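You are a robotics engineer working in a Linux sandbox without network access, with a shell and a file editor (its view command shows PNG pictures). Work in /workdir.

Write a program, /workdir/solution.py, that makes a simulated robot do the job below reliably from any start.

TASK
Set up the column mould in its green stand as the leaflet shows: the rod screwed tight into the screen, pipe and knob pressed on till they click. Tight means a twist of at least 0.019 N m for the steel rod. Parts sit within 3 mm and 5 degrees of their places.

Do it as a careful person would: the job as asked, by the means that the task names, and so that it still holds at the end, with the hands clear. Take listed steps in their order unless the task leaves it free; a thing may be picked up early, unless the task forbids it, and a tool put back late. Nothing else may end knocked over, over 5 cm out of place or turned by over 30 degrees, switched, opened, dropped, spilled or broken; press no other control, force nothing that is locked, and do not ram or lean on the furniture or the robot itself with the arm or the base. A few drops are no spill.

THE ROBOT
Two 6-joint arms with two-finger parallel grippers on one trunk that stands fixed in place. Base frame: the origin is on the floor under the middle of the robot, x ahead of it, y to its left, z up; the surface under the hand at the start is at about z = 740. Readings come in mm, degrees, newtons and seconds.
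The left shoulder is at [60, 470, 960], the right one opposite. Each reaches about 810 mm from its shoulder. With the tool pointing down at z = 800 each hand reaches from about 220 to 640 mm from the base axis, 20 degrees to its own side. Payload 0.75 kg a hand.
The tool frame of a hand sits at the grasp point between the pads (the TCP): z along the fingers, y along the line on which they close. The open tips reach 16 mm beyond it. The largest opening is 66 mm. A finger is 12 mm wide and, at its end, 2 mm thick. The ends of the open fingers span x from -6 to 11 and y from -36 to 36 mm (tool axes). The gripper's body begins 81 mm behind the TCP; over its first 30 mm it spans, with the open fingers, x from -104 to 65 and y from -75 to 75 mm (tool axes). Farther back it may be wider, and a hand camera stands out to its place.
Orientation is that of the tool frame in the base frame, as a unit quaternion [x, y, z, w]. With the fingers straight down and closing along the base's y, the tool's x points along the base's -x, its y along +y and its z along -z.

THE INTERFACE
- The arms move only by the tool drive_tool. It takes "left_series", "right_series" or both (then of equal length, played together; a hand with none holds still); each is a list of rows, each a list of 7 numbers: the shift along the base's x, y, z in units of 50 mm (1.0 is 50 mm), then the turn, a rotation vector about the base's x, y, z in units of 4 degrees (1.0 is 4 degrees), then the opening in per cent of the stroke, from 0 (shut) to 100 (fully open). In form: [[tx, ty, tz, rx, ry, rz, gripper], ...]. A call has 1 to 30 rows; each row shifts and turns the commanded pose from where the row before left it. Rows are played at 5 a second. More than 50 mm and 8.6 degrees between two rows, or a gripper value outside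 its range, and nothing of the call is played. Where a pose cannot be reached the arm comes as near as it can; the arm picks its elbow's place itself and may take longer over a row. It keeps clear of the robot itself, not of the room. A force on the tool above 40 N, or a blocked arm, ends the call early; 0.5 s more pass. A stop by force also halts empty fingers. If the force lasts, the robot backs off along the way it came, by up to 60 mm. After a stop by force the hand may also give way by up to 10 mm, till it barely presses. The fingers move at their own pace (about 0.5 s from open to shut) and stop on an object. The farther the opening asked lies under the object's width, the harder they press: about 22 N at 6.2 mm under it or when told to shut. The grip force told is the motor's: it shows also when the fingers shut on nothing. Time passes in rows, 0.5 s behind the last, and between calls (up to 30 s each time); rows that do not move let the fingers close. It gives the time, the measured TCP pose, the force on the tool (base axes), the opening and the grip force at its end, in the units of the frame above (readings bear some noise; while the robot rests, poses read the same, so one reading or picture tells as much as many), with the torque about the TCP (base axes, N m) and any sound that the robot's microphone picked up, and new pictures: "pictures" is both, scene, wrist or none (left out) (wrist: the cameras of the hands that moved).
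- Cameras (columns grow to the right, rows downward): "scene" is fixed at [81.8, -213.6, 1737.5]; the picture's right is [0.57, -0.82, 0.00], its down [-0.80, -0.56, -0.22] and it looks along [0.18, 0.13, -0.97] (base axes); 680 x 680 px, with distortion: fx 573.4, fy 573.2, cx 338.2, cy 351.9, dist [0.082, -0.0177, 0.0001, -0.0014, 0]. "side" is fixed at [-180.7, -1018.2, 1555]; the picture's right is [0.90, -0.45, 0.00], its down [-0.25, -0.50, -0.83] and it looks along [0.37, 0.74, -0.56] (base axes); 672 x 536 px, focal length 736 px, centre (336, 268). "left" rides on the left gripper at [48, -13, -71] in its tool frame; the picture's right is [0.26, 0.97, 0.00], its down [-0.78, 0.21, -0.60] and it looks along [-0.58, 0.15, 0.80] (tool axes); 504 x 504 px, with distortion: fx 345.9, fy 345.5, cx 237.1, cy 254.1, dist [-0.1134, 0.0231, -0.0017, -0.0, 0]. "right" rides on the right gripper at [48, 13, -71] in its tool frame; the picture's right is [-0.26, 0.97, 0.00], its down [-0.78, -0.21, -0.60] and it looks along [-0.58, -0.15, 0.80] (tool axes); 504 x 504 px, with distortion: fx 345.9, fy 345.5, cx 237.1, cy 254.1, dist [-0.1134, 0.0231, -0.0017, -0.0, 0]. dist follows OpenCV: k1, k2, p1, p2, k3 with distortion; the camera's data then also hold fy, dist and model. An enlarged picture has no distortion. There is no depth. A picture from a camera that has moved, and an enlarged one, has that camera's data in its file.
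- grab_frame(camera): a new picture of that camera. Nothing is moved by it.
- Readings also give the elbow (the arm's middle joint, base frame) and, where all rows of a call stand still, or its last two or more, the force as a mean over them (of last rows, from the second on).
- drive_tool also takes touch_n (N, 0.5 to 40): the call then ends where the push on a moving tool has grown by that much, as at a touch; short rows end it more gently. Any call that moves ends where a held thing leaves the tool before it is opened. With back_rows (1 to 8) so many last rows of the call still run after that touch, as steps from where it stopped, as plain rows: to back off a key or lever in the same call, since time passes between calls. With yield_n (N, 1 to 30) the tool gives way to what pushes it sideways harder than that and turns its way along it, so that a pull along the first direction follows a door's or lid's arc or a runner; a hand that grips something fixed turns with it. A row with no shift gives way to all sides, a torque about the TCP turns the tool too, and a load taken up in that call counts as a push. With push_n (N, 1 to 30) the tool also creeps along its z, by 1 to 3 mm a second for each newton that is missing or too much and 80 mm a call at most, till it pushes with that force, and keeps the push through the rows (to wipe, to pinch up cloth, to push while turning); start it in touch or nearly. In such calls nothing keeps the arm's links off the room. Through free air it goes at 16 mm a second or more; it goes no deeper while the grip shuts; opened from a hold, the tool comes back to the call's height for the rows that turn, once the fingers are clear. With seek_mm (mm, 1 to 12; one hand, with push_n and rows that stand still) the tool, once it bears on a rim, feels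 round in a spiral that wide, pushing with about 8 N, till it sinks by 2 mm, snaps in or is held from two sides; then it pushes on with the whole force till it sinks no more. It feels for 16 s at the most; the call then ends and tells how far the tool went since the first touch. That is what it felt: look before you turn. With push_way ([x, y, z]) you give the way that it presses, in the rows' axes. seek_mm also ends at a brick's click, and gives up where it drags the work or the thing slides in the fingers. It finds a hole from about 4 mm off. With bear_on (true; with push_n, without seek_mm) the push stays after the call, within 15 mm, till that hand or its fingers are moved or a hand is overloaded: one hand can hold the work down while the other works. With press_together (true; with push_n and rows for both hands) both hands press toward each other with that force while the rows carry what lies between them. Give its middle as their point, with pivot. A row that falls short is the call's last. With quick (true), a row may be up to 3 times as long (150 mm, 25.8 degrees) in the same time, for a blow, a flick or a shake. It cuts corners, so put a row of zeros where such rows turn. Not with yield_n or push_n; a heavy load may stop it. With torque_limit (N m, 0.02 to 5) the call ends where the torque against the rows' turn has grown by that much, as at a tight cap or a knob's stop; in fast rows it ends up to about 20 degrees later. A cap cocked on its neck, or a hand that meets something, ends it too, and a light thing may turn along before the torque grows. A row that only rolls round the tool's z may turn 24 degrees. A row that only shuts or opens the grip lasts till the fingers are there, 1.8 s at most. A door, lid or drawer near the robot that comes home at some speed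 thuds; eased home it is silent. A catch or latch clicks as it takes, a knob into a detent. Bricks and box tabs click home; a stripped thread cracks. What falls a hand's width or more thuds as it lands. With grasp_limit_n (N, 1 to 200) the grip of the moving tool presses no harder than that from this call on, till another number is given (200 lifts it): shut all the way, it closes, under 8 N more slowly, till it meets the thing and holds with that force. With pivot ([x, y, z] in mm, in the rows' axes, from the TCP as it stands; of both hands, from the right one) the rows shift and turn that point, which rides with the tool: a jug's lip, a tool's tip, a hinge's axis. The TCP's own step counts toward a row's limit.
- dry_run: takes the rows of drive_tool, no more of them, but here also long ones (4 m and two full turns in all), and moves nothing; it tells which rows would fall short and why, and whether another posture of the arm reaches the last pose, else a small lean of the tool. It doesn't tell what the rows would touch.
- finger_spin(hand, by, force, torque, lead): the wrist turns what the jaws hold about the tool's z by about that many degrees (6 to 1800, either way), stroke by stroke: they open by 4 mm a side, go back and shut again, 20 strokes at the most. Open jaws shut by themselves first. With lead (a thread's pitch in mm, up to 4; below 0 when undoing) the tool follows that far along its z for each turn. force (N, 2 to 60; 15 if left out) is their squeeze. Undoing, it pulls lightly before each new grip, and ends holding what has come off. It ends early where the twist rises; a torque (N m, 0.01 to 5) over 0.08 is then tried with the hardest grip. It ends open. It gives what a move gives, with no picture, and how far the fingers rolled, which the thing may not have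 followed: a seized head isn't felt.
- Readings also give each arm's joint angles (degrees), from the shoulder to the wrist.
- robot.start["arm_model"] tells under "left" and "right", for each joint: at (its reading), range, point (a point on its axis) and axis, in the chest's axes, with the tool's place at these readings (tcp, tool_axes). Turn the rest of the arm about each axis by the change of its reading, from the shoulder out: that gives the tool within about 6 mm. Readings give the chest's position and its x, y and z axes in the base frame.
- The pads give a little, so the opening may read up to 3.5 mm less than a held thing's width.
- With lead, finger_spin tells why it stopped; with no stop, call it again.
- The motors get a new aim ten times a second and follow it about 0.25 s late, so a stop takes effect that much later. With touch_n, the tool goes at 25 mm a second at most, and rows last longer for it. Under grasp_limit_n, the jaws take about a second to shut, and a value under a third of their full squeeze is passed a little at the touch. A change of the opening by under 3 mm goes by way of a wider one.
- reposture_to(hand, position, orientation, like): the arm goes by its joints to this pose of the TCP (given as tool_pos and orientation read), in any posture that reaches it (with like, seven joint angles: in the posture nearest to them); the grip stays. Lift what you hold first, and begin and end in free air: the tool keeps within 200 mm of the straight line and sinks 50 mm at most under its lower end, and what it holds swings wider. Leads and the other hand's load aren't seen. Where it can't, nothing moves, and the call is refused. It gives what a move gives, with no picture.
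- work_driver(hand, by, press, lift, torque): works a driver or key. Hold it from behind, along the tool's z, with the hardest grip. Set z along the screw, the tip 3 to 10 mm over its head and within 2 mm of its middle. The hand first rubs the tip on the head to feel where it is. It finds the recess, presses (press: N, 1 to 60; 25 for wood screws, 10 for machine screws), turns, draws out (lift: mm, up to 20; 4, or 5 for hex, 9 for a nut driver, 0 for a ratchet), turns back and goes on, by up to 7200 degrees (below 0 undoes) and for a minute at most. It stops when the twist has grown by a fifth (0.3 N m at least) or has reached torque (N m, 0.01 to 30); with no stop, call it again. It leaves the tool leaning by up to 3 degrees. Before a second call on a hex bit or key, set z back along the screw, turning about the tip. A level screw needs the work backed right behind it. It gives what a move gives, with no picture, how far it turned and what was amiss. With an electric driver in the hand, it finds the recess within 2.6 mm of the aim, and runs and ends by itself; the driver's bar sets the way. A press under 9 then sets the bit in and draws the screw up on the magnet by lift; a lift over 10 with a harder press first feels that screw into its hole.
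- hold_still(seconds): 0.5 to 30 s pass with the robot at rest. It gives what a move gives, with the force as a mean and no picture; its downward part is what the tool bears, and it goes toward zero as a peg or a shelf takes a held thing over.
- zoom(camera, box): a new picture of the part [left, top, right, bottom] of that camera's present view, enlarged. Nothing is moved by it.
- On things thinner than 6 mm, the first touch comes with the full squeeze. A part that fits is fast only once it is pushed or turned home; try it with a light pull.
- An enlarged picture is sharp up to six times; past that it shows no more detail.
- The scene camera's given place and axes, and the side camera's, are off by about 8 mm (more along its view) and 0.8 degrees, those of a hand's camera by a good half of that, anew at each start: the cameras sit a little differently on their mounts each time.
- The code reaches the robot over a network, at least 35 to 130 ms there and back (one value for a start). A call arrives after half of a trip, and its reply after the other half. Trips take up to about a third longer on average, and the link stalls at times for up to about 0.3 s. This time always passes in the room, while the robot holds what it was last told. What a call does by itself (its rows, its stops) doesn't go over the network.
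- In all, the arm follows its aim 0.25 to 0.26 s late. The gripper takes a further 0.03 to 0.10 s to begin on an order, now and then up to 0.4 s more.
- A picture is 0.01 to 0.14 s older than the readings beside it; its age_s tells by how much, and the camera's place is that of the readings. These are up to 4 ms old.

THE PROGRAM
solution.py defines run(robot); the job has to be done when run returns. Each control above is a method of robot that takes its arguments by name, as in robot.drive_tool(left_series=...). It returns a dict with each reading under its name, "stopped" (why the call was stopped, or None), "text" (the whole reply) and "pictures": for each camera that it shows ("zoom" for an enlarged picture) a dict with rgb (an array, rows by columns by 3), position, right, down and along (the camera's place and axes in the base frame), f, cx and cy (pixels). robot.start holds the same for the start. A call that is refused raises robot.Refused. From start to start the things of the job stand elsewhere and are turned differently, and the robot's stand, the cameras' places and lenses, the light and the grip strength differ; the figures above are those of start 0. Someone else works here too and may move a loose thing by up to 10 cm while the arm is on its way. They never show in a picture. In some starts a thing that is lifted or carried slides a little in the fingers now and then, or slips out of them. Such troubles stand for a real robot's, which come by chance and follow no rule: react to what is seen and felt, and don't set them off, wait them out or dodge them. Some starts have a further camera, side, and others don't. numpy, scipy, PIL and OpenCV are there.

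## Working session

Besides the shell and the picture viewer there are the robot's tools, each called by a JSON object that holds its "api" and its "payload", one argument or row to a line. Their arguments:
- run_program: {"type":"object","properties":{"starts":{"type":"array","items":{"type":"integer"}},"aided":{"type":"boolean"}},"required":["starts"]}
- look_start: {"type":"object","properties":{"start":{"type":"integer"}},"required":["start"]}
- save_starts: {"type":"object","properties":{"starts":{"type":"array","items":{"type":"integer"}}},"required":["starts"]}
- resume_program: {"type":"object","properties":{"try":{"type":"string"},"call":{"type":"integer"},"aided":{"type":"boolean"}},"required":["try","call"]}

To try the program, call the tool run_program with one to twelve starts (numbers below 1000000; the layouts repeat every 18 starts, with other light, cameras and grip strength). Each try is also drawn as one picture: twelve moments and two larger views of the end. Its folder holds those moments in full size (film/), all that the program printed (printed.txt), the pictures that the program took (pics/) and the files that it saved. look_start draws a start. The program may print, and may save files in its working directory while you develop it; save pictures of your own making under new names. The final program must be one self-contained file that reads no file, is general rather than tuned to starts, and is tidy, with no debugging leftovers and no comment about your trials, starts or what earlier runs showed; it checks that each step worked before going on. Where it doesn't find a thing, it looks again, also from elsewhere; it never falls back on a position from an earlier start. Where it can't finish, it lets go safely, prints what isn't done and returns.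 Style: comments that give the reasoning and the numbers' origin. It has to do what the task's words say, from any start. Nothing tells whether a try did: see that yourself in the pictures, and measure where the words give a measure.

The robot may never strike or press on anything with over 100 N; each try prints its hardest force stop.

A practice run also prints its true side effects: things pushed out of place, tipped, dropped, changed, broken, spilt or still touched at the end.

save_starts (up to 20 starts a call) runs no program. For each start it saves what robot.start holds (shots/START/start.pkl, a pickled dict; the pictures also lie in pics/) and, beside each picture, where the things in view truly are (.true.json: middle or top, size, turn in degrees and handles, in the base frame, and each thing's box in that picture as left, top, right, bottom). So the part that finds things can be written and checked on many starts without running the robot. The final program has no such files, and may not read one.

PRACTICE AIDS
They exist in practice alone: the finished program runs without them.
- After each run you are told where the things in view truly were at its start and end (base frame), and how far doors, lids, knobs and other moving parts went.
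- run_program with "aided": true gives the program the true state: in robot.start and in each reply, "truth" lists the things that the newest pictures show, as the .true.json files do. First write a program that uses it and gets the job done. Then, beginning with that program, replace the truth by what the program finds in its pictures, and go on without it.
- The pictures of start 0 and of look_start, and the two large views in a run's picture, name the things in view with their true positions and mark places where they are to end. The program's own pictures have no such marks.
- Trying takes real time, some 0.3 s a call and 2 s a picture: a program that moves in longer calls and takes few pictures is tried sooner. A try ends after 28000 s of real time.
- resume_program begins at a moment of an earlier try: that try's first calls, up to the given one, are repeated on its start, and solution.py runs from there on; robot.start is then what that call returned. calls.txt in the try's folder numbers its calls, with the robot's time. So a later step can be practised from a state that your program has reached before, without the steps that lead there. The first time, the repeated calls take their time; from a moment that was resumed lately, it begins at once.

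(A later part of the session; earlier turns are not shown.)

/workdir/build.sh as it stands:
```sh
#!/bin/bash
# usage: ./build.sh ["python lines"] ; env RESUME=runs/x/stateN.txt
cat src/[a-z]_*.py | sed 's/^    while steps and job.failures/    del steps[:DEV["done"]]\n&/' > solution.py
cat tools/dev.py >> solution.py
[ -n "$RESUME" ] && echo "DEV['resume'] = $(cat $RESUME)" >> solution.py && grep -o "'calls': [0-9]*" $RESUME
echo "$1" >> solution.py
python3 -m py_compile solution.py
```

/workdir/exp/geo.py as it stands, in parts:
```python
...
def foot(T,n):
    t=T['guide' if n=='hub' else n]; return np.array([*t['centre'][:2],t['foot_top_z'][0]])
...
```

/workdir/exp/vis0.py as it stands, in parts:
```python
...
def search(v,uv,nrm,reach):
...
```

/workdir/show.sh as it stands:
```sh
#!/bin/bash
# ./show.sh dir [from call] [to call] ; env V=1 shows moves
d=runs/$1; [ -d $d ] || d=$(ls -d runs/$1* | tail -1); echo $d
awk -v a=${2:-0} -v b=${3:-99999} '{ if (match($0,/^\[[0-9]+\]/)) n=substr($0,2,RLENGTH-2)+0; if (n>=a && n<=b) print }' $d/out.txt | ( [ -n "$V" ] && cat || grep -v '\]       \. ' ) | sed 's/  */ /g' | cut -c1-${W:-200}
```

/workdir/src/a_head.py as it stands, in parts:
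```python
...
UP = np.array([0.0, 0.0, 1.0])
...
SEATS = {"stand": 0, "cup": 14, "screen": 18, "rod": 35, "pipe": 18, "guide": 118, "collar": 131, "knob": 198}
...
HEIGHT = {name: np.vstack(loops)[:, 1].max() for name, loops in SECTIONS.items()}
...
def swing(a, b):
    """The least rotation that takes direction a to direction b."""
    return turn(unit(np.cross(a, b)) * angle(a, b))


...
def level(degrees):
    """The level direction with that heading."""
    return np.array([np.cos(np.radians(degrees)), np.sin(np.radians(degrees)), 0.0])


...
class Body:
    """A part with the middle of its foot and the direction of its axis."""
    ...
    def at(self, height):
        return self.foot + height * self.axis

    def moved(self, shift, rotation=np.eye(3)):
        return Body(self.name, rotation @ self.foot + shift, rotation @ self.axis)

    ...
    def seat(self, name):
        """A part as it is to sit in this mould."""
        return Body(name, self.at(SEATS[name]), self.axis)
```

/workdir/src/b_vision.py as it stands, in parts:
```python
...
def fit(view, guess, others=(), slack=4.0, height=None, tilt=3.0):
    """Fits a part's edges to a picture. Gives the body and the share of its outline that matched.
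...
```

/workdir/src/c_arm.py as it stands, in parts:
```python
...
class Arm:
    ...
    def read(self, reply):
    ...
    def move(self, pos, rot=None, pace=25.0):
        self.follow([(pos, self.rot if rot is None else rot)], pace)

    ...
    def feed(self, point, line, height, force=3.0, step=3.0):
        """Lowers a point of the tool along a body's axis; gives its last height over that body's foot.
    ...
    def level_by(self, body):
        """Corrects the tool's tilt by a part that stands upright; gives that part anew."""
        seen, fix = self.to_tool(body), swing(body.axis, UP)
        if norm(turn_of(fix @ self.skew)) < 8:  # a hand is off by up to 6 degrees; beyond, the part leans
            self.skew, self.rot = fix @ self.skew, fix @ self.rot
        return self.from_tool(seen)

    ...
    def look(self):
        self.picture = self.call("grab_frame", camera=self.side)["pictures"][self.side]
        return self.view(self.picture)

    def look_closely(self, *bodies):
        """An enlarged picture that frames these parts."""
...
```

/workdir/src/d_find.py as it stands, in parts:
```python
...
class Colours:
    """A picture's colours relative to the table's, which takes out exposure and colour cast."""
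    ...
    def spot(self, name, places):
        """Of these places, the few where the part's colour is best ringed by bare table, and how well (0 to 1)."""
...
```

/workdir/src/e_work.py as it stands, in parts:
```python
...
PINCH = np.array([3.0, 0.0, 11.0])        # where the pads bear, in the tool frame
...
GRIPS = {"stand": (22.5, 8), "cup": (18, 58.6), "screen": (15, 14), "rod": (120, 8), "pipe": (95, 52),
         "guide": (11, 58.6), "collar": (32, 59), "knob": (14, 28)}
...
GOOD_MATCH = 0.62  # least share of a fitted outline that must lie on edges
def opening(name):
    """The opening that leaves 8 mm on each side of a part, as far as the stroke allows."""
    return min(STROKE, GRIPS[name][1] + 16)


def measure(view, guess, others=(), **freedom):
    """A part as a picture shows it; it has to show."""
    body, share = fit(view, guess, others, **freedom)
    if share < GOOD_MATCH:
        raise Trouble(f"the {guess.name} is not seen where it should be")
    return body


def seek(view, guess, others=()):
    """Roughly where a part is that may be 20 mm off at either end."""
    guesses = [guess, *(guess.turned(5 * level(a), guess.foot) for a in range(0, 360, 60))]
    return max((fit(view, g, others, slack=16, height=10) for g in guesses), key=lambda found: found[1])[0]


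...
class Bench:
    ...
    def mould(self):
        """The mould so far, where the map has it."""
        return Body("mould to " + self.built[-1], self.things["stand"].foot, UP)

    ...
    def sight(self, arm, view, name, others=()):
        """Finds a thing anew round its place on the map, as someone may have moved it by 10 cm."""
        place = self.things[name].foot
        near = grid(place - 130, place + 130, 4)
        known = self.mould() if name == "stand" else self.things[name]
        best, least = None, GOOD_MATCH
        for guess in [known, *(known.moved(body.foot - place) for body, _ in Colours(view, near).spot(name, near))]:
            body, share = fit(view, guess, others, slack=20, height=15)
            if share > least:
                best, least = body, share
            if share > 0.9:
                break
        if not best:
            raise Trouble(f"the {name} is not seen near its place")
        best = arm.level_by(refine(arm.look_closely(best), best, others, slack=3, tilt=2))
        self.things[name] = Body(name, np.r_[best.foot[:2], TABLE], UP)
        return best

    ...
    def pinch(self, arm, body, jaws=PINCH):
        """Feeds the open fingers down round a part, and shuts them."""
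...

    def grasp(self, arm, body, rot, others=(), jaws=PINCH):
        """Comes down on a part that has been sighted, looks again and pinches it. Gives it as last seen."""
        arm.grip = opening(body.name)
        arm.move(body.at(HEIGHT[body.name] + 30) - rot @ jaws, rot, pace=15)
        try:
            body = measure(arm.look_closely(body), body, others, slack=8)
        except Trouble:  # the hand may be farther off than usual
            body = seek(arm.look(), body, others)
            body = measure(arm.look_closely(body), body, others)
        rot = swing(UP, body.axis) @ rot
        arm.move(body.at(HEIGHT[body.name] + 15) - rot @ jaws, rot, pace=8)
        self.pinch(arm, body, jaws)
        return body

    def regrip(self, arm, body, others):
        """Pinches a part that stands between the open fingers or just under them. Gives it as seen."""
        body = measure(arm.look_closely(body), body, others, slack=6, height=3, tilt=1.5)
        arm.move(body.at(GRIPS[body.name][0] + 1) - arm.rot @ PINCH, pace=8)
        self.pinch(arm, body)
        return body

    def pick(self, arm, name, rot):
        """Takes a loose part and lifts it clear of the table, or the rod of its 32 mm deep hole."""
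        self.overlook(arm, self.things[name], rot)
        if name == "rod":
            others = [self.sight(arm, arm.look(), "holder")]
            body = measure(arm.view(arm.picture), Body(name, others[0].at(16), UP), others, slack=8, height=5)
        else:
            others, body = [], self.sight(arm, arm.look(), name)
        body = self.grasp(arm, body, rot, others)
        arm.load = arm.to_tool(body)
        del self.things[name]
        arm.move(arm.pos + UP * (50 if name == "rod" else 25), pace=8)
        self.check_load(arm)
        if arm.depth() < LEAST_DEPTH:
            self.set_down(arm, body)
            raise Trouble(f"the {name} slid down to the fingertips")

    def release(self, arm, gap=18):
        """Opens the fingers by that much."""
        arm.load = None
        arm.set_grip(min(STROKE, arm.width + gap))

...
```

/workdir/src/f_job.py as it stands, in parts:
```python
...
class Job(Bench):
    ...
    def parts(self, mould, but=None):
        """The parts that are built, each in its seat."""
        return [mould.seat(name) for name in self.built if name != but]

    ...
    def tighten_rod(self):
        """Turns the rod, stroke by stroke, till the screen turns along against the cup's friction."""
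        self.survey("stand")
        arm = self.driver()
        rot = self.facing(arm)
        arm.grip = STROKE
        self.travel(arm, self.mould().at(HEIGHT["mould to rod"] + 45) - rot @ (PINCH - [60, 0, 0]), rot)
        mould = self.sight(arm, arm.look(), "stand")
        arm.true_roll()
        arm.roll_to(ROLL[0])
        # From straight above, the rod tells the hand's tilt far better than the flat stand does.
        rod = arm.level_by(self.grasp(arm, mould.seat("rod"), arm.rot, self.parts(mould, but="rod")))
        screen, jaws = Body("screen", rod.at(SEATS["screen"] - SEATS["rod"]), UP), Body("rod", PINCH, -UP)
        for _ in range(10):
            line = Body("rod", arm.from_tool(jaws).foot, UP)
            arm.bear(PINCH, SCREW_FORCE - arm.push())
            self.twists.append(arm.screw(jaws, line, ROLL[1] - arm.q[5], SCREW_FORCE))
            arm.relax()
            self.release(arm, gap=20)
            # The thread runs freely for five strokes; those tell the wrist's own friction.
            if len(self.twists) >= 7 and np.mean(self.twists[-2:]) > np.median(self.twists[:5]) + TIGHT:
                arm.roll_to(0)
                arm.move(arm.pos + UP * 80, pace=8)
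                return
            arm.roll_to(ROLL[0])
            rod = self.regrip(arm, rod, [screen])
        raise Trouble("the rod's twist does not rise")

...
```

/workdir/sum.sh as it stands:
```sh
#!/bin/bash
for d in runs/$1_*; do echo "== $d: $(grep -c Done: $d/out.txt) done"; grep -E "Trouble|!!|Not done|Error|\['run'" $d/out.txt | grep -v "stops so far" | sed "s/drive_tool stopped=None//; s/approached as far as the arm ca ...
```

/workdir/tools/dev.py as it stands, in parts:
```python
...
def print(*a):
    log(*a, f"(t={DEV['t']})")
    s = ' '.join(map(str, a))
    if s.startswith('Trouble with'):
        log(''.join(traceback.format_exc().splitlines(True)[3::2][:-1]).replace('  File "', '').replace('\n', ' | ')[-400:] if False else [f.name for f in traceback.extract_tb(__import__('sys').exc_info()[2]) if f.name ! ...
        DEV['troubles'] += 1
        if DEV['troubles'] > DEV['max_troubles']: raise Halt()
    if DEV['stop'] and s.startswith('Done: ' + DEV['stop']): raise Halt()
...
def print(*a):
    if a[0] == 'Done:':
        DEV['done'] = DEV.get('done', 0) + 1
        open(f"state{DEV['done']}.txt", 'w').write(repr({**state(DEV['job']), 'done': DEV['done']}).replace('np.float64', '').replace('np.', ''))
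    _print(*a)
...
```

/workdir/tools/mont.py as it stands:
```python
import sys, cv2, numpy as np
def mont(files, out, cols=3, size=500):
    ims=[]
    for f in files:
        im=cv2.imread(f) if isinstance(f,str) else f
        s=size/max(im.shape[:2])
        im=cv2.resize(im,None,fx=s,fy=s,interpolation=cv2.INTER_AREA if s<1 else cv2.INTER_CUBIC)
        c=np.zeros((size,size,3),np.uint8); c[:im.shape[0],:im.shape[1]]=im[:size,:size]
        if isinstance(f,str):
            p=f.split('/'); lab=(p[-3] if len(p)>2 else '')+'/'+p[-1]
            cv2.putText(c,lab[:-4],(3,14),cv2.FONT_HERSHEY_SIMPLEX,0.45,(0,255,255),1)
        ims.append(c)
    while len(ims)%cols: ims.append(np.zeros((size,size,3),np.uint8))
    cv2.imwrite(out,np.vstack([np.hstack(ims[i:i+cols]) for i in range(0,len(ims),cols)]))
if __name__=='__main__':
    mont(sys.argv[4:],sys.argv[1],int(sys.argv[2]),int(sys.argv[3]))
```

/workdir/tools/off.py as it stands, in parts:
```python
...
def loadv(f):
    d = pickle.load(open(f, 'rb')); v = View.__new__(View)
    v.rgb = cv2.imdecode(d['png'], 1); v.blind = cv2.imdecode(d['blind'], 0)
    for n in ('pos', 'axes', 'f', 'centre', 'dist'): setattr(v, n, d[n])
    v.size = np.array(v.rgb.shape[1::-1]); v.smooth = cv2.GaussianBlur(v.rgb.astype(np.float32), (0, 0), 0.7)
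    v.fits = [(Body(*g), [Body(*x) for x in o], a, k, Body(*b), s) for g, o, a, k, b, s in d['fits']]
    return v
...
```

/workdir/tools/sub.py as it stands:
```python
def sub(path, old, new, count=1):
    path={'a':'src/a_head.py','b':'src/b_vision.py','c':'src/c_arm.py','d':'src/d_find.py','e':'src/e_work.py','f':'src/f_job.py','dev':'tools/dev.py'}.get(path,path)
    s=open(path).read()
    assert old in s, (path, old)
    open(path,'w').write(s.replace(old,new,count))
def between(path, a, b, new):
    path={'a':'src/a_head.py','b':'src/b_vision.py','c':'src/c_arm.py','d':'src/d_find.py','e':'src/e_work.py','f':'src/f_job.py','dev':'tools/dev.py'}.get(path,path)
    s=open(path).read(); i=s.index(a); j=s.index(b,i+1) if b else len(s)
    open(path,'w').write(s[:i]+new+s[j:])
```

```bash
cd /workdir && python3 - <<'EOF'
exec(open('tools/sub.py').read())
between('e','    def grasp(self','    def pick(self','''    def regrip(self, arm, body, others):
        """Pinches a part that stands between the open fingers or just under them. Gives it as seen."""
        body = measure(arm.look_closely(body), body, others, slack=6, height=3, tilt=1.5)
        arm.move(body.at(GRIPS[body.name][0] + 1) - arm.rot @ PINCH, pace=8)
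        self.pinch(arm, body)
        return body

    def hover(self, arm, body, rot, others=(), jaws=PINCH):
        """Brings the open fingers over a part that has been sighted. Gives it as seen from there."""
        arm.grip = opening(body.name)
        arm.move(body.at(HEIGHT[body.name] + 30) - rot @ jaws, rot, pace=15)
        with suppress(Trouble):
            return measure(arm.look_closely(body), body, others, slack=8)
        body = seek(arm.look(), body, others)  # the hand may be farther off than usual
        return measure(arm.look_closely(body), body, others)

    def grasp(self, arm, body, rot, others=(), jaws=PINCH):
        """Comes down on a part that has been sighted, and pinches it. Gives it as last seen."""
        body = self.hover(arm, body, rot, others, jaws)
        rot = swing(UP, body.axis) @ rot
        arm.move(body.at(HEIGHT[body.name] + 15) - rot @ jaws, rot, pace=8)
        if body.name == "rod":  # on its long way down, each degree of error would shift the pinch by 1.5 mm
            arm.feed(jaws, body, GRIPS["rod"][0] + 12, step=8)
            return self.regrip(arm, body, others)
        self.pinch(arm, body, jaws)
        return body

''')
sub('f','''        rod = arm.level_by(self.grasp(arm, mould.seat("rod"), arm.rot, self.parts(mould, but="rod")))
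        screen, jaws = Body("screen", rod.at(SEATS["screen"] - SEATS["rod"]), UP), Body("rod", PINCH, -UP)
''','''        rod = arm.level_by(self.hover(arm, mould.seat("rod"), arm.rot, self.parts(mould, but="rod")))
        screen, jaws = Body("screen", rod.at(SEATS["screen"] - SEATS["rod"]), UP), Body("rod", PINCH, -UP)
        rod = self.grasp(arm, rod, swing(arm.rot[:, 2], -UP) @ arm.rot, [screen])
''')
EOF
RESUME=runs/053_start85/state5.txt ./build.sh "DEV['max_troubles']=3; DEV['stop']='the rod screwed'"
```

```text
'calls': 227
```

{"api": "resume_program", "payload": {
  "try": "053_start85",
  "call": 227,
  "aided": true
}}

```text
start 85: the program ran to its end; ended at 501 s after 151 calls; force stops 0; side effects: none; picture: runs/056_start85/film.png
truly, at the start (base frame, mm): iron stand middle [425.0, -70.0, 752.0], turned -81.0 degrees; end cup middle [326.0, 74.0, 753.0], turned -83.0 degrees; flower screen middle [561.0, 85.0, 751.0], turned 18.0 degrees; rod guide middle [405.0, -279.0, 750.0], turned 175.0 degrees; pouring collar middle [279.0, 187.0, 760.0], turned -23.0 degrees; steel rod middle [518.0, -253.0, 843.0], turned -73.0 degrees; mould pipe middle [408.0, 95.0, 795.0], turned 177.0 degrees; pull knob middle [458.0, -387.0, 751.0], turned 83.0 degrees; rod holder middle [518.0, -253.0, 764.0], turned -73.0 degrees
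truly, at the end (base frame, mm): iron stand middle [301.0, -51.0, 752.0], turned -82.0 degrees; end cup middle [300.0, -51.0, 767.0], turned -124.0 degrees; flower screen middle [297.0, -48.0, 769.0], turned 51.0 degrees; rod guide middle [405.0, -279.0, 750.0], turned 175.0 degrees; pouring collar middle [279.0, 187.0, 760.0], turned -23.0 degrees; steel rod middle [297.0, -48.0, 863.0], turned 164.0 degrees; mould pipe middle [408.0, 95.0, 795.0], turned 177.0 degrees; pull knob middle [458.0, -387.0, 751.0], turned 83.0 degrees; rod holder middle [515.0, -254.0, 764.0], turned -73.0 degrees
done 6 troubles 0 calls 378 t 500.7 cpu 8
```

```bash
cd /workdir && W=150 ./show.sh 056_start85 253 310 | grep -v "survey\|move left" | head -30
```

```text
runs/056_start85
[253] fit rod [300.1 -48.3 780.7] tilt [ 0.1 -0.3] q 0.88 n 215 moved [1. 1. 1.4] | rod [302.0, -46.0] z779.0 t0 y-145.0
[263] feed rod to 132: 131.1 n 9 miss [ 0.1 -0.1] push -0.9 | rod [302.0, -46.0] z779.0 t0 y-145.0
[264] fit rod [301.7 -49. 780.4] tilt [-0.5 -0.3] q 0.92 n 210 moved [ 1.6 -0.7 -0.3] | rod [302.0, -46.0] z779.0 t0 y-145.0
[266] grip right 0 -> 7.0
[275] screw twist 0.041 miss [1.4 0. ] z 909.3 push 4.2 | rod [303.0, -46.0] z778.0 t1 y-94.0; screen [302.0, -46.0] z757.0 t1 y5.0; cup [301.0, -51.0
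[277] grip right 27 -> 27.1
[279] fit rod [300.6 -48.3 780. ] tilt [-0.2 -0.6] q 0.93 n 146 moved [-1.1 0.7 -0.3] | rod [302.0, -46.0] z778.0 t0 y-94.0
[281] grip right 0 -> 7.1
[290] screw twist 0.056 miss [1.4 0.6] z 909.0 push 2.3 | rod [302.0, -45.0] z777.0 t1 y-42.0; screen [301.0, -46.0] z757.0 t1 y2.0; cup [301.0, -51.0
[292] grip right 27 -> 27.0
[294] fit rod [299.2 -48.3 779.3] tilt [ 0.3 -0.4] q 0.95 n 150 moved [-1.5 -0.1 -0.7] | rod [301.0, -46.0] z778.0 t0 y-42.0
[297] grip right 0 -> 6.8
[306] screw twist 0.068 miss [1.1 1.3] z 907.4 push 2.9 | rod [300.0, -44.0] z776.0 t1 y5.0; screen [300.0, -46.0] z757.0 t1 y0.0; cup [301.0, -50.0] 
[308] grip right 27 -> 26.9
[310] fit rod [297.5 -48.7 778.3] tilt [ 0.3 -0.3] q 0.91 n 158 moved [-1.7 -0.3 -1. ] | rod [300.0, -46.0] z777.0 t0 y5.0
```

```bash
cd /workdir && ./build.sh "DEV['max_troubles']=8"
```

```text
(no output)
```

{"api": "run_program", "payload": {
  "starts": [96,97,98,99,100,101,102,103,104,105,106,107],
  "aided": true
}}

```text
start 96: the program ran to its end; ended at 1012 s after 779 calls; force stops 0; side effects: none; picture: runs/057_start96/film.png
truly, at the start (base frame, mm): iron stand middle [594.0, -55.0, 752.0], turned -89.0 degrees; end cup middle [405.0, -169.0, 753.0], turned -85.0 degrees; flower screen middle [361.0, -268.0, 751.0], turned 102.0 degrees; rod guide middle [411.0, -350.0, 750.0], turned 75.0 degrees; pouring collar middle [458.0, 69.0, 760.0], turned 126.0 degrees; steel rod middle [562.0, -225.0, 843.0], turned -116.0 degrees; mould pipe middle [527.0, 183.0, 795.0], turned -100.0 degrees; pull knob middle [596.0, -375.0, 751.0], turned -19.0 degrees; rod holder middle [562.0, -225.0, 764.0], turned -116.0 degrees
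truly, at the end (base frame, mm): iron stand middle [392.0, -84.0, 752.0], turned -88.0 degrees; end cup middle [393.0, -84.0, 767.0], turned -84.0 degrees; flower screen middle [393.0, -85.0, 769.0], turned 142.0 degrees; rod guide middle [392.0, -84.0, 869.0], turned 106.0 degrees; pouring collar middle [392.0, -84.0, 891.0], turned 174.0 degrees; steel rod middle [393.0, -85.0, 863.0], turned -5.0 degrees; mould pipe middle [393.0, -84.0, 813.0], turned -83.0 degrees; pull knob middle [393.0, -85.0, 949.0], turned 20.0 degrees; rod holder middle [562.0, -225.0, 764.0], turned -116.0 degrees
done 14 troubles 4 calls 779 t 1012.1 cpu 195

start 97: the program ran to its end; ended at 920 s after 734 calls; force stops 0; side effects: none; picture: runs/057_start97/film.png
truly, at the start (base frame, mm): iron stand middle [427.0, 49.0, 752.0], turned -88.0 degrees; end cup middle [262.0, -114.0, 753.0], turned -35.0 degrees; flower screen middle [265.0, -227.0, 751.0], turned -101.0 degrees; rod guide middle [405.0, -303.0, 750.0], turned 107.0 degrees; pouring collar middle [585.0, 140.0, 760.0], turned -109.0 degrees; steel rod middle [421.0, -100.0, 843.0], turned -72.0 degrees; mould pipe middle [570.0, 242.0, 795.0], turned 97.0 degrees; pull knob middle [529.0, -185.0, 751.0], turned 37.0 degrees; rod holder middle [421.0, -100.0, 764.0], turned -72.0 degrees
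truly, at the end (base frame, mm): iron stand middle [289.0, -12.0, 752.0], turned -96.0 degrees; end cup middle [289.0, -12.0, 767.0], turned 1.0 degrees; flower screen middle [289.0, -13.0, 769.0], turned 112.0 degrees; rod guide middle [289.0, -13.0, 869.0], turned 172.0 degrees; pouring collar middle [289.0, -13.0, 891.0], turned -142.0 degrees; steel rod middle [289.0, -13.0, 863.0], turned -4.0 degrees; mould pipe middle [289.0, -12.0, 813.0], turned 59.0 degrees; pull knob middle [289.0, -13.0, 949.0], turned 112.0 degrees
done 14 troubles 2 calls 734 t 920.4 cpu 130

start 98: the program ran to its end; ended at 876 s after 660 calls; force stops 0; side effects: none; picture: runs/057_start98/film.png
truly, at the start (base frame, mm): iron stand middle [288.0, -54.0, 752.0], turned 114.0 degrees; end cup middle [440.0, 46.0, 753.0], turned -88.0 degrees; flower screen middle [365.0, 135.0, 751.0], turned -171.0 degrees; rod guide middle [388.0, -366.0, 750.0], turned 148.0 degrees; pouring collar middle [343.0, 249.0, 760.0], turned -16.0 degrees; steel rod middle [404.0, -213.0, 843.0], turned -100.0 degrees; mould pipe middle [435.0, -104.0, 795.0], turned 56.0 degrees; pull knob middle [309.0, -215.0, 751.0], turned 167.0 degrees; rod holder middle [404.0, -213.0, 764.0], turned -100.0 degrees; column mould leaflet middle [614.0, -38.0, 873.0], turned -88.0 degrees
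truly, at the end (base frame, mm): iron stand middle [288.0, -53.0, 752.0], turned 114.0 degrees; end cup middle [288.0, -53.0, 767.0], turned -115.0 degrees; flower screen middle [289.0, -53.0, 769.0], turned -60.0 degrees; rod guide middle [288.0, -53.0, 869.0], turned 150.0 degrees; pouring collar middle [288.0, -53.0, 891.0], turned 18.0 degrees; steel rod middle [289.0, -53.0, 863.0], turned -130.0 degrees; mould pipe middle [288.0, -53.0, 813.0], turned 72.0 degrees; pull knob middle [289.0, -54.0, 949.0], turned -133.0 degrees; rod holder middle [403.0, -213.0, 764.0], turned -100.0 degrees
done 14 troubles 1 calls 660 t 875.8 cpu 140

start 99: the program ran to its end; ended at 883 s after 683 calls; force stops 0; side effects: none; picture: runs/057_start99/film.png
truly, at the start (base frame, mm): iron stand middle [532.0, -97.0, 752.0], turned -127.0 degrees; end cup middle [379.0, -32.0, 753.0], turned 88.0 degrees; flower screen middle [363.0, -268.0, 751.0], turned -140.0 degrees; rod guide middle [541.0, -398.0, 750.0], turned -133.0 degrees; pouring collar middle [418.0, 162.0, 760.0], turned 52.0 degrees; steel rod middle [596.0, -273.0, 843.0], turned -115.0 degrees; mould pipe middle [318.0, -164.0, 795.0], turned -48.0 degrees; pull knob middle [461.0, -311.0, 751.0], turned -77.0 degrees; rod holder middle [596.0, -273.0, 764.0], turned -115.0 degrees
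truly, at the end (base frame, mm): iron stand middle [342.0, -53.0, 752.0], turned -125.0 degrees; end cup middle [342.0, -52.0, 767.0], turned 156.0 degrees; flower screen middle [342.0, -52.0, 769.0], turned -108.0 degrees; rod guide middle [342.0, -52.0, 869.0], turned -85.0 degrees; pouring collar middle [342.0, -52.0, 891.0], turned -14.0 degrees; steel rod middle [342.0, -52.0, 863.0], turned 104.0 degrees; mould pipe middle [342.0, -52.0, 813.0], turned 5.0 degrees; pull knob middle [342.0, -52.0, 949.0], turned -43.0 degrees; rod holder middle [595.0, -274.0, 764.0], turned -115.0 degrees
done 14 troubles 0 calls 683 t 882.8 cpu 110

start 100: the program ran to its end; ended at 856 s after 670 calls; force stops 0; side effects: none; picture: runs/057_start100/film.png
truly, at the start (base frame, mm): iron stand middle [314.0, 166.0, 752.0], turned 99.0 degrees; end cup middle [264.0, -96.0, 753.0], turned -9.0 degrees; flower screen middle [454.0, -111.0, 751.0], turned 144.0 degrees; rod guide middle [585.0, -296.0, 750.0], turned -90.0 degrees; pouring collar middle [555.0, 75.0, 760.0], turned 4.0 degrees; steel rod middle [447.0, -304.0, 843.0], turned -81.0 degrees; mould pipe middle [302.0, -187.0, 795.0], turned -146.0 degrees; pull knob middle [337.0, -293.0, 751.0], turned -36.0 degrees; rod holder middle [447.0, -304.0, 764.0], turned -81.0 degrees; column mould leaflet middle [730.0, 21.0, 873.0], turned -86.0 degrees
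truly, at the end (base frame, mm): iron stand middle [303.0, -53.0, 752.0], turned 101.0 degrees; end cup middle [303.0, -53.0, 767.0], turned 102.0 degrees; flower screen middle [304.0, -53.0, 769.0], turned 132.0 degrees; rod guide middle [303.0, -52.0, 869.0], turned -44.0 degrees; pouring collar middle [303.0, -52.0, 891.0], turned -22.0 degrees; steel rod middle [304.0, -53.0, 863.0], turned 69.0 degrees; mould pipe middle [303.0, -53.0, 813.0], turned -70.0 degrees; pull knob middle [304.0, -53.0, 949.0], turned 22.0 degrees; rod holder middle [445.0, -304.0, 764.0], turned -81.0 degrees
done 14 troubles 0 calls 670 t 856.0 cpu 123

start 101: the program ran to its end; ended at 797 s after 641 calls; force stops 0; side effects: none; picture: runs/057_start101/film.png
truly, at the start (base frame, mm): iron stand middle [327.0, 44.0, 752.0], turned 102.0 degrees; end cup middle [314.0, -121.0, 753.0], turned -103.0 degrees; flower screen middle [256.0, -340.0, 751.0], turned -76.0 degrees; rod guide middle [423.0, -90.0, 750.0], turned -93.0 degrees; pouring collar middle [342.0, 225.0, 760.0], turned 122.0 degrees; steel rod middle [452.0, -242.0, 843.0], turned -119.0 degrees; mould pipe middle [482.0, 135.0, 795.0], turned -173.0 degrees; pull knob middle [258.0, -211.0, 751.0], turned -130.0 degrees; rod holder middle [452.0, -242.0, 764.0], turned -119.0 degrees; column mould leaflet middle [704.0, -91.0, 873.0], turned -72.0 degrees
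truly, at the end (base frame, mm): iron stand middle [293.0, -59.0, 752.0], turned 96.0 degrees; end cup middle [293.0, -59.0, 767.0], turned -105.0 degrees; flower screen middle [292.0, -59.0, 769.0], turned 119.0 degrees; rod guide middle [293.0, -59.0, 869.0], turned -49.0 degrees; pouring collar middle [292.0, -58.0, 891.0], turned 37.0 degrees; steel rod middle [292.0, -59.0, 863.0], turned -98.0 degrees; mould pipe middle [293.0, -59.0, 813.0], turned 160.0 degrees; pull knob middle [292.0, -59.0, 949.0], turned 163.0 degrees; rod holder middle [451.0, -242.0, 764.0], turned -118.0 degrees
done 14 troubles 0 calls 641 t 796.9 cpu 109

start 102: the program ran to its end; ended at 860 s after 654 calls; force stops 0; side effects: none; picture: runs/057_start102/film.png
truly, at the start (base frame, mm): iron stand middle [500.0, -54.0, 752.0], turned -90.0 degrees; end cup middle [491.0, 249.0, 753.0], turned 0.0 degrees; flower screen middle [439.0, 109.0, 751.0], turned -139.0 degrees; rod guide middle [398.0, -315.0, 750.0], turned 126.0 degrees; pouring collar middle [546.0, 82.0, 760.0], turned -47.0 degrees; steel rod middle [489.0, -197.0, 843.0], turned -91.0 degrees; mould pipe middle [284.0, 84.0, 795.0], turned 70.0 degrees; pull knob middle [336.0, -155.0, 751.0], turned -111.0 degrees; rod holder middle [489.0, -197.0, 764.0], turned -91.0 degrees; column mould leaflet middle [730.0, -35.0, 873.0], turned -84.0 degrees
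truly, at the end (base frame, mm): iron stand middle [314.0, -47.0, 752.0], turned -90.0 degrees; end cup middle [313.0, -46.0, 767.0], turned -57.0 degrees; flower screen middle [314.0, -46.0, 769.0], turned 143.0 degrees; rod guide middle [313.0, -46.0, 869.0], turned 161.0 degrees; pouring collar middle [313.0, -46.0, 891.0], turned -76.0 degrees; steel rod middle [314.0, -46.0, 863.0], turned 13.0 degrees; mould pipe middle [313.0, -46.0, 813.0], turned 101.0 degrees; pull knob middle [314.0, -46.0, 949.0], turned -162.0 degrees; rod holder middle [489.0, -197.0, 764.0], turned -91.0 degrees
done 14 troubles 0 calls 654 t 859.7 cpu 115

start 103: the program ran to its end; ended at 829 s after 652 calls; force stops 0; side effects: none; picture: runs/057_start103/film.png
truly, at the start (base frame, mm): iron stand middle [425.0, -70.0, 752.0], turned -81.0 degrees; end cup middle [326.0, 74.0, 753.0], turned -83.0 degrees; flower screen middle [561.0, 85.0, 751.0], turned 18.0 degrees; rod guide middle [405.0, -279.0, 750.0], turned 175.0 degrees; pouring collar middle [279.0, 187.0, 760.0], turned -23.0 degrees; steel rod middle [518.0, -253.0, 843.0], turned -73.0 degrees; mould pipe middle [408.0, 95.0, 795.0], turned 177.0 degrees; pull knob middle [458.0, -387.0, 751.0], turned 83.0 degrees; rod holder middle [518.0, -253.0, 764.0], turned -73.0 degrees
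truly, at the end (base frame, mm): iron stand middle [294.0, -46.0, 752.0], turned -80.0 degrees; end cup middle [294.0, -46.0, 767.0], turned -64.0 degrees; flower screen middle [294.0, -47.0, 769.0], turned -158.0 degrees; rod guide middle [294.0, -47.0, 869.0], turned -155.0 degrees; pouring collar middle [293.0, -46.0, 891.0], turned 25.0 degrees; steel rod middle [294.0, -47.0, 863.0], turned -152.0 degrees; mould pipe middle [294.0, -46.0, 813.0], turned -178.0 degrees; pull knob middle [293.0, -47.0, 949.0], turned 131.0 degrees; rod holder middle [517.0, -253.0, 764.0], turned -73.0 degrees
done 14 troubles 0 calls 652 t 828.8 cpu 114

start 104: the program ran to its end; ended at 792 s after 643 calls; force stops 0; side effects: none; picture: runs/057_start104/film.png
truly, at the start (base frame, mm): iron stand middle [497.0, -52.0, 752.0], turned -98.0 degrees; end cup middle [297.0, -164.0, 753.0], turned -8.0 degrees; flower screen middle [308.0, -366.0, 751.0], turned -96.0 degrees; rod guide middle [363.0, -243.0, 750.0], turned 92.0 degrees; pouring collar middle [316.0, 258.0, 760.0], turned 44.0 degrees; steel rod middle [472.0, -240.0, 843.0], turned -58.0 degrees; mould pipe middle [387.0, 107.0, 795.0], turned 112.0 degrees; pull knob middle [241.0, -239.0, 751.0], turned -174.0 degrees; rod holder middle [472.0, -240.0, 764.0], turned -58.0 degrees; column mould leaflet middle [757.0, -98.0, 873.0], turned -94.0 degrees
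truly, at the end (base frame, mm): iron stand middle [310.0, -47.0, 752.0], turned -91.0 degrees; end cup middle [311.0, -46.0, 767.0], turned -37.0 degrees; flower screen middle [311.0, -47.0, 769.0], turned -137.0 degrees; rod guide middle [311.0, -47.0, 869.0], turned 131.0 degrees; pouring collar middle [311.0, -46.0, 891.0], turned 78.0 degrees; steel rod middle [311.0, -47.0, 863.0], turned 40.0 degrees; mould pipe middle [311.0, -46.0, 813.0], turned 132.0 degrees; pull knob middle [311.0, -47.0, 949.0], turned 120.0 degrees; rod holder middle [471.0, -240.0, 764.0], turned -58.0 degrees
done 14 troubles 0 calls 643 t 792.1 cpu 96

start 105: the program ran to its end; ended at 825 s after 651 calls; force stops 0; side effects: none; picture: runs/057_start105/film.png
truly, at the start (base frame, mm): iron stand middle [364.0, -25.0, 752.0], turned -90.0 degrees; end cup middle [326.0, 93.0, 753.0], turned 173.0 degrees; flower screen middle [326.0, -186.0, 751.0], turned 174.0 degrees; rod guide middle [331.0, -308.0, 750.0], turned 101.0 degrees; pouring collar middle [440.0, 206.0, 760.0], turned 81.0 degrees; steel rod middle [418.0, -165.0, 843.0], turned -90.0 degrees; mould pipe middle [273.0, 345.0, 795.0], turned -169.0 degrees; pull knob middle [509.0, -87.0, 751.0], turned -145.0 degrees; rod holder middle [418.0, -165.0, 764.0], turned -90.0 degrees; column mould leaflet middle [691.0, 96.0, 873.0], turned -81.0 degrees
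truly, at the end (base frame, mm): iron stand middle [276.0, -51.0, 752.0], turned -82.0 degrees; end cup middle [276.0, -51.0, 767.0], turned 178.0 degrees; flower screen middle [276.0, -53.0, 769.0], turned -131.0 degrees; rod guide middle [276.0, -52.0, 869.0], turned 132.0 degrees; pouring collar middle [275.0, -52.0, 891.0], turned 95.0 degrees; steel rod middle [276.0, -53.0, 863.0], turned 56.0 degrees; mould pipe middle [276.0, -52.0, 813.0], turned -154.0 degrees; pull knob middle [276.0, -53.0, 949.0], turned -107.0 degrees; rod holder middle [416.0, -166.0, 764.0], turned -90.0 degrees
done 14 troubles 0 calls 651 t 824.8 cpu 104

start 106: the program ran to its end; ended at 858 s after 668 calls; force stops 0; side effects: none; picture: runs/057_start106/film.png
truly, at the start (base frame, mm): iron stand middle [359.0, -23.0, 752.0], turned -81.0 degrees; end cup middle [270.0, 114.0, 753.0], turned 130.0 degrees; flower screen middle [391.0, 122.0, 751.0], turned -98.0 degrees; rod guide middle [395.0, -340.0, 750.0], turned 106.0 degrees; pouring collar middle [352.0, 241.0, 760.0], turned 177.0 degrees; steel rod middle [410.0, -169.0, 843.0], turned -85.0 degrees; mould pipe middle [471.0, 111.0, 795.0], turned -31.0 degrees; pull knob middle [484.0, -38.0, 751.0], turned -9.0 degrees; rod holder middle [410.0, -169.0, 764.0], turned -85.0 degrees; column mould leaflet middle [699.0, -103.0, 873.0], turned -94.0 degrees
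truly, at the end (base frame, mm): iron stand middle [276.0, -60.0, 752.0], turned -79.0 degrees; end cup middle [276.0, -60.0, 767.0], turned -169.0 degrees; flower screen middle [277.0, -61.0, 769.0], turned 54.0 degrees; rod guide middle [276.0, -61.0, 869.0], turned 147.0 degrees; pouring collar middle [276.0, -61.0, 891.0], turned -149.0 degrees; steel rod middle [277.0, -61.0, 863.0], turned -107.0 degrees; mould pipe middle [276.0, -60.0, 813.0], turned -58.0 degrees; pull knob middle [277.0, -61.0, 949.0], turned 8.0 degrees; rod holder middle [410.0, -169.0, 764.0], turned -85.0 degrees
done 14 troubles 0 calls 668 t 858.1 cpu 120

start 107: the program ran to its end; ended at 1064 s after 753 calls; force stops 0; side effects: none; picture: runs/057_start107/film.png
truly, at the start (base frame, mm): iron stand middle [315.0, 84.0, 752.0], turned 169.0 degrees; end cup middle [477.0, 123.0, 753.0], turned -93.0 degrees; flower screen middle [421.0, -293.0, 751.0], turned 38.0 degrees; rod guide middle [376.0, -117.0, 750.0], turned -28.0 degrees; pouring collar middle [510.0, -56.0, 760.0], turned 146.0 degrees; steel rod middle [537.0, -230.0, 843.0], turned -64.0 degrees; mould pipe middle [398.0, 277.0, 795.0], turned 142.0 degrees; pull knob middle [254.0, -93.0, 751.0], turned -148.0 degrees; rod holder middle [537.0, -230.0, 764.0], turned -64.0 degrees; column mould leaflet middle [730.0, -53.0, 873.0], turned -91.0 degrees
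truly, at the end (base frame, mm): iron stand middle [300.0, -55.0, 752.0], turned 160.0 degrees; end cup middle [300.0, -55.0, 767.0], turned -131.0 degrees; flower screen middle [300.0, -55.0, 769.0], turned -158.0 degrees; rod guide middle [299.0, -56.0, 869.0], turned -137.0 degrees; pouring collar middle [298.0, -56.0, 891.0], turned 163.0 degrees; steel rod middle [300.0, -55.0, 863.0], turned -116.0 degrees; mould pipe middle [300.0, -55.0, 813.0], turned 67.0 degrees; pull knob middle [300.0, -55.0, 949.0], turned -168.0 degrees; rod holder middle [536.0, -230.0, 764.0], turned -64.0 degrees
done 14 troubles 1 calls 753 t 1063.5 cpu 190
```

```bash
cd /workdir; ./sum.sh 057 | grep -v snap
```

```text
== runs/057_start100: 14 done
[486] !! ["right hand out of reach, : row 1 (row 1: the arm can't take that pose from this posture; short by 0.0 mm and 3.0 degrees)"]
== runs/057_start101: 14 done
== runs/057_start102: 14 done
== runs/057_start103: 14 done
== runs/057_start104: 14 done
== runs/057_start105: 14 done
== runs/057_start106: 14 done
== runs/057_start107: 14 done
[71] Trouble with bringing the stand within reach: the stand is not seen where it should be (t=120.0)
[71] ['make_site', 'draw_stand', 'grasp', 'hover', 'measure']
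== runs/057_start96: 14 done
[142] Trouble with the screen in the cup: the screen is not seen where it should be (t=196.0)
[142] ['put_in', 'lay_in', 'bring', 'fetch', 'pick', 'grasp', 'hover', 'measure']
[637] Trouble with the collar in the guide: the stand is not seen near its place (t=807.7)
[637] ['put_in', 'lay_in', 'bring', 'carry_over', 'sight']
[640] Trouble with the collar in the guide: the stand is not seen near its place (t=813.5)
[640] ['put_in', 'lay_in', 'bring', 'carry_over', 'sight']
[652] Trouble with the collar in the guide: the stand is not seen near its place (t=834.9)
[652] ['put_in', 'lay_in', 'bring', 'carry_over', 'sight']
== runs/057_start97: 14 done
[169] Trouble with the screen in the cup: the screen is not seen where it should be (t=233.4)
[169] ['put_in', 'lay_in', 'bring', 'fetch', 'pick', 'grasp', 'hover', 'measure']
[704] Trouble with the knob on the rod: the stand is not seen near its place (t=888.8)
[704] ['put_in', 'lay_in', 'bring', 'carry_over', 'sight']
== runs/057_start98: 14 done
[482] Trouble with the guide on the pipe: the guide is not seen where it should be (t=646.0)
[482] ['put_in', 'lay_in', 'bring', 'fetch', 'pick', 'grasp', 'hover', 'measure']
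== runs/057_start99: 14 done
```

```bash
cd /workdir && W=150 ./show.sh 057_start96 633 652 | grep -v "survey\|move left" | head -30; W=150 ./show.sh 057_start97 700 712 | head -14; W=150 ./show.sh 053_start76 103 110 | head -12; python3 tools/mont.py tmp/a.png 4 450 runs/057_start96/v0637.jpg runs/057_start96/v0652.jpg runs/057_start97/v0704.jpg runs/053_start76/v0106.jpg
```

```text
runs/057_start96
[637] fit collar [276.4 -76. 979. ] tilt [-0.1 -0.2] q 1.00 n 159 moved [-0. -0. -0.] | collar [273.0, -81.0] z978.0 t4 y69.0
[637] load collar pinch [-1.3 -0.4 1.1] h 30.6 axis [-40.5 -0.7] w 56.6
[637] fit mould to guide [ 396.7 -103.6 740.7] tilt [ 0.7 -0.9] q 0.33 n 165 moved [-10.6 -9.8 0.7] | stand [392.0, -84.0] z740.0 t0 y-88.0
[637] Trouble with the collar in the guide: the stand is not seen near its place (t=807.7)
[637] ['run', '<lambda>', 'put_in', 'lay_in', 'bring', 'carry_over', 'sight']
[637] viewpoint [-130.4 -14.4 1.2] yaw 15 doubt 1.54
[640] fit collar [ 276.9 -109.4 976.4] tilt [0. 0.] q 0.99 n 163 moved [-0. 0.1 -0. ] | collar [273.0, -114.0] z976.0 t3 y85.0
[640] load collar pinch [-1.4 -0.4 1.2] h 30.6 axis [-40.5 -0.7] w 56.6
[640] fit mould to guide [410.4 -70.6 744.5] tilt [-0.7 -1. ] q 0.37 n 186 moved [ 3.1 23.2 4.5] | stand [392.0, -84.0] z740.0 t0 y-88.0
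[640] Trouble with the collar in the guide: the stand is not seen near its place (t=813.5)
[640] ['run', '<lambda>', 'put_in', 'lay_in', 'bring', 'carry_over', 'sight']
[646] viewpoint [-120.2 52.8 1.2] yaw -15 doubt 1.51
[652] fit collar [287.7 -42.8 978.1] tilt [-0.1 0. ] q 0.99 n 161 moved [-0. 0.1 -0. ] | collar [285.0, -46.0] z975.0 t4 y54.0
[652] load collar pinch [-1.4 -0.3 1.2] h 30.6 axis [-40.5 -0.7] w 56.4
[652] fit mould to guide [389.1 -68.9 743.5] tilt [ 3. -1.9] q 0.56 n 168 moved [-18.2 24.9 3.5] | stand [392.0, -84.0] z740.0 t0 y-88.0
[652] Trouble with the collar in the guide: the stand is not seen near its place (t=834.9)
[652] ['run', '<lambda>', 'put_in', 'lay_in', 'bring', 'carry_over', 'sight']
runs/057_start97
[704] fit knob [298.1 -3.1 974.4] tilt [0.4 0.1] q 0.89 n 73 moved [ 0.3 0.4 -0.7] | knob [296.0, 2.0] z972.0 t2 y67.0
[704] load knob pinch [-0.4 0.1 0.2] h 14.6 axis [-20.5 -0.2] w 26.5
[704] fit mould to collar [297.5 -5.7 740. ] tilt [0. 0.] q 0.00 n 154 moved [0. 0. 0.] | stand [289.0, -12.0] z740.0 t0 y-96.0
[704] Trouble with the knob on the rod: the stand is not seen near its place (t=888.8)
[704] ['run', '<lambda>', 'put_in', 'lay_in', 'bring', 'carry_over', 'sight']
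[705] viewpoint [ 7.7 -23.8 0. ] yaw -315 doubt 0.38
[708] fit knob [304.6 -29.1 977.4] tilt [0.4 0.2] q 0.95 n 75 moved [-0. 0. -0.1] | knob [304.0, -26.0] z971.0 t2 y112.0
[708] load knob pinch [-0.4 0.1 0.1] h 14.7 axis [-20.5 -0.2] w 26.5
[708] fit mould to collar [283.5 -24.3 746. ] tilt [1.7 2.5] q 0.95 n 221 moved [-14. -18.6 6. ] | stand [289.0, -12.0] z740.0 t0 y-96.0
[709] fit mould to collar [282.9 -24.9 745.9] tilt [1.9 2.6] q 0.98 n 248 moved [-0.6 -0.5 -0.1] | stand [289.0, -12.0] z740.0 t0 y-96.0
[709] skew right [-0.5 -5.2 -0. ]
[712] feed knob to 218: 218.3 n 1 miss [-0.4 -0.2] push -1.3 | knob [290.0, -10.0] z958.0 t1 y112.0
runs/053_start76
[106] fit cup [390.9 -64.2 789.2] tilt [ 0.2 -0.1] q 0.98 n 127 moved [ 0.1 -0.2 -0.2] | cup [385.0, -71.0] z793.0 t1 y-57.0
[106] load cup pinch [ 1.4 -0. -0.8] h 17.9 axis [-29.9 0.4] w 57.4
[106] fit mould to stand [380.5 -72.9 735.6] tilt [1.4 0.3] q 0.61 n 88 moved [-9.3 -7.8 -4.4] | stand [377.0, -80.0] z740.0 t0 y79.0
[106] Trouble with the cup in the stand: the stand is not seen near its place (t=189.0)
[106] ['run', '<lambda>', 'put_in', 'lay_in', 'bring', 'carry_over', 'sight']
[107] viewpoint [0. 0. 0.] yaw -30 doubt 0.11
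[110] fit cup [390.1 -64.7 788.8] tilt [-0.1 0. ] q 0.95 n 129 moved [ 0.1 -0. -0. ] | cup [388.0, -69.0] z790.0 t2 y-86.0
[110] load cup pinch [ 1.4 -0.1 -0.8] h 17.9 axis [-29.8 0.3] w 57.4
[110] fit mould to stand [376.4 -76. 737.7] tilt [1.9 0.9] q 0.79 n 86 moved [-13.4 -10.8 -2.3] | stand [377.0, -80.0] z740.0 t0 y79.0
```

View /workdir/tmp/a.png

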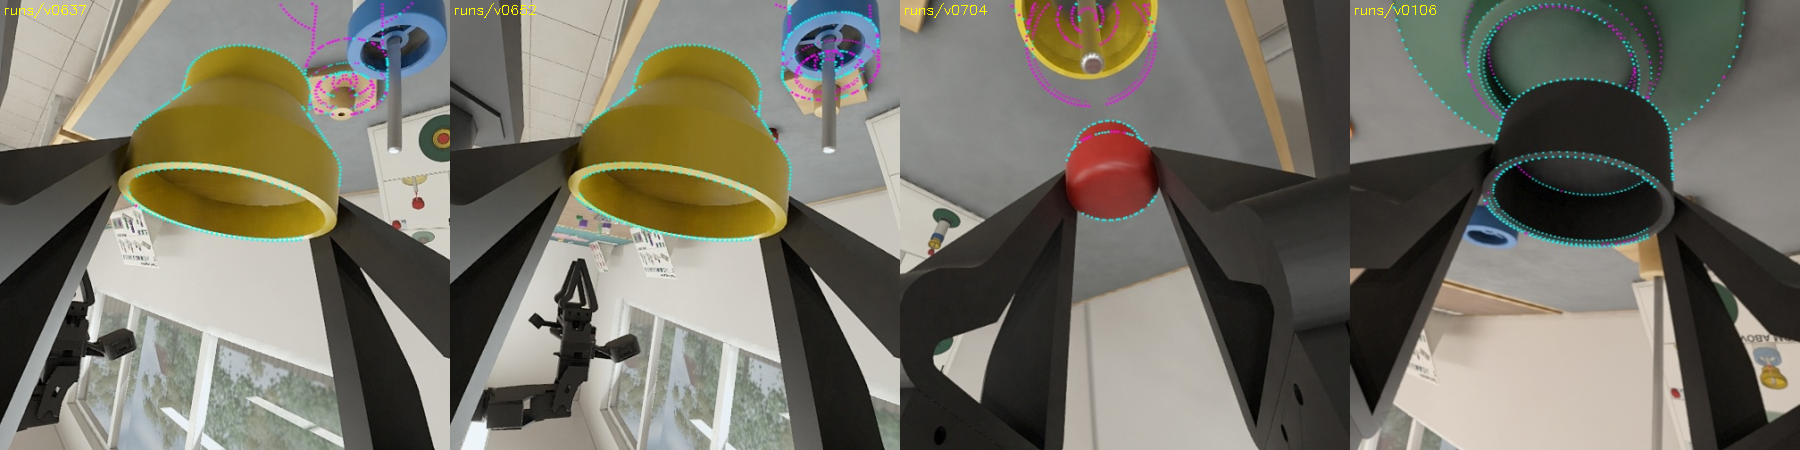

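```bash
cd /workdir && python3 - <<'EOF'
exec(open('tools/sub.py').read())
sub('e','''        best, least = None, GOOD_MATCH
        for guess in [known, *(known.moved(body.foot - place) for body, _ in Colours(view, near).spot(name, near))]:
            body, share = fit(view, guess, others, slack=20, height=15)
            if share > least:
                best, least = body, share
            if share > 0.9:
                break
''','''        likely = [known, *(known.moved(body.foot - place) for body, _ in Colours(view, near).spot(name, near))]
        best, least = None, GOOD_MATCH
        for guess in likely + [known.moved(22 * level(a)) for a in range(0, 360, 60)]:
            if least > (0.9 if guess in likely else 0.75):
                break
            body, share = fit(view, guess, others, slack=20, height=15)
            if share > least:
                best, least = body, share
''')
EOF
cat > exp/s96.py <<'EOF'
exec(open('tools/off.py').read())
for f in ('057_start96/v0637','057_start96/v0640','057_start96/v0652','057_start97/v0704','053_start76/v0106'):
    v=loadv(f'runs/{f}.pkl'); g,o=v.fits[1][:2]
    r=[fit(v,g.moved(22*level(a)),o,slack=20,height=15) for a in range(0,360,60)]
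    print(f,' '.join(f"{b.foot.round().astype(int)}{s:.2f}" for b,s in r))
EOF
python3 exp/s96.py
```

```text
057_start96/v0637 [ 416 -109  743]0.34 [390 -69 743]0.46 [380 -64 732]0.92 [ 387 -104  748]0.37 [ 392 -104  745]0.35 [ 417 -122  745]0.36
057_start96/v0640 [443 -89 748]0.40 [395 -70 741]0.39 [380 -66 733]0.95 [380 -66 733]0.95 [ 403 -123  753]0.35 [ 418 -129  739]0.35
057_start96/v0652 [417 -78 734]0.34 [380 -64 732]0.88 [380 -64 732]0.89 [380 -64 732]0.88 [ 400 -106  738]0.31 [ 423 -118  750]0.32
057_start97/v0704 [317 -16 733]0.23 [281  12 731]0.25 [281  13 733]0.28 [284 -22 742]0.98 [283 -22 742]0.98 [284 -22 742]0.97
053_start76/v0106 [380 -73 736]0.59 [378 -51 755]0.39 [380 -73 736]0.60 [380 -73 736]0.60 [380 -73 736]0.60 [380 -73 736]0.60
```

```bash
cd /workdir && cat > exp/shares.py <<'EOF'
import re,sys,glob,numpy as np,collections
S=collections.defaultdict(list)
for d in sorted(sum((glob.glob(f'runs/{a}_*') for a in sys.argv[1:]),[])):
    L=open(d+'/out.txt').read().split('\n')
    for i,l in enumerate(L):
        if '  skew ' in l and ' fit ' in L[i-1]:
            c=int(re.match(r'\[(\d+)',l)[1]); m=re.search(r'fit ([a-z ]+) \[.* q (\S+)',L[i-1])
            w=[float(re.search(r' q (\S+)',x)[1]) for x in L[max(0,i-14):i-1] if x.startswith(f'[{c-1}]') and f'fit {m[1]} [' in x]
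            if w: S[m[1]].append((max(w),float(m[2]),f'{d[5:]}:{c-1}'))
for n,v in S.items():
    v.sort(); print(n.ljust(16),len(v),f'med {np.median([x[0] for x in v]):.2f}',' '.join(f'{a:.2f}/{b:.2f}@{t}' for a,b,t in v[:4]))
EOF
python3 exp/shares.py 045 047 048 049 053 057
```

```text
mould to stand   218 med 0.88 0.64/0.76@047_start48:72 0.68/0.70@048_start48:72 0.70/0.77@048_start58:110 0.71/0.74@048_start55:16
pipe             81 med 0.99 0.66/0.61@045_start20:87 0.92/1.00@053_start93:404 0.93/0.99@048_start59:407 0.93/1.00@047_start39:442
cup              98 med 0.96 0.76/0.89@049_start64:27 0.76/0.98@057_start101:85 0.79/0.72@047_start48:54 0.80/0.87@057_start100:27
screen           76 med 0.97 0.90/0.77@047_start50:132 0.92/0.82@048_start48:103 0.92/0.98@057_start107:204 0.93/0.83@049_start67:105
mould to cup     72 med 0.91 0.69/0.75@045_start17:232 0.74/0.84@049_start65:160 0.74/0.93@045_start0:161 0.76/0.77@048_start53:155
holder           72 med 0.80 0.62/0.80@047_start39:215 0.65/0.81@048_start39:192 0.68/0.79@057_start99:186 0.70/0.75@053_start87:152
mould to screen  72 med 0.94 0.85/0.79@048_start57:228 0.87/0.89@048_start54:259 0.89/0.81@049_start67:191 0.89/0.82@049_start66:184
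mould to rod     370 med 0.95 0.86/0.85@057_start98:405 0.86/0.86@057_start100:445 0.87/0.87@053_start89:320 0.87/0.89@045_start8:392
guide            86 med 0.93 0.86/0.90@049_start72:551 0.87/0.92@053_start76:30 0.88/0.94@048_start58:28 0.88/0.94@053_start89:41
mould to pipe    70 med 0.97 0.84/0.89@049_start70:544 0.85/0.87@048_start57:605 0.85/0.90@053_start89:605 0.86/0.95@045_start20:595
collar           74 med 0.98 0.91/0.97@045_start20:645 0.91/0.97@057_start102:561 0.91/0.98@048_start48:557 0.92/0.88@049_start67:563
mould to guide   69 med 0.93 0.85/0.76@053_start91:620 0.86/0.95@045_start20:662 0.86/0.95@045_start31:585 0.87/0.94@047_start42:585
knob             82 med 0.98 0.93/0.96@049_start67:614 0.93/0.99@045_start20:696 0.94/1.00@045_start3:678 0.94/1.00@048_start57:715
mould to collar  69 med 0.93 0.82/0.89@057_start103:626 0.83/0.82@053_start93:671 0.85/0.91@045_start20:713 0.86/0.92@045_start15:744
```

```bash
cd /workdir && mkdir -p old/v11 && cp src/*.py old/v11/ && ./build.sh "DEV['max_troubles']=8"
```

```text
(no output)
```

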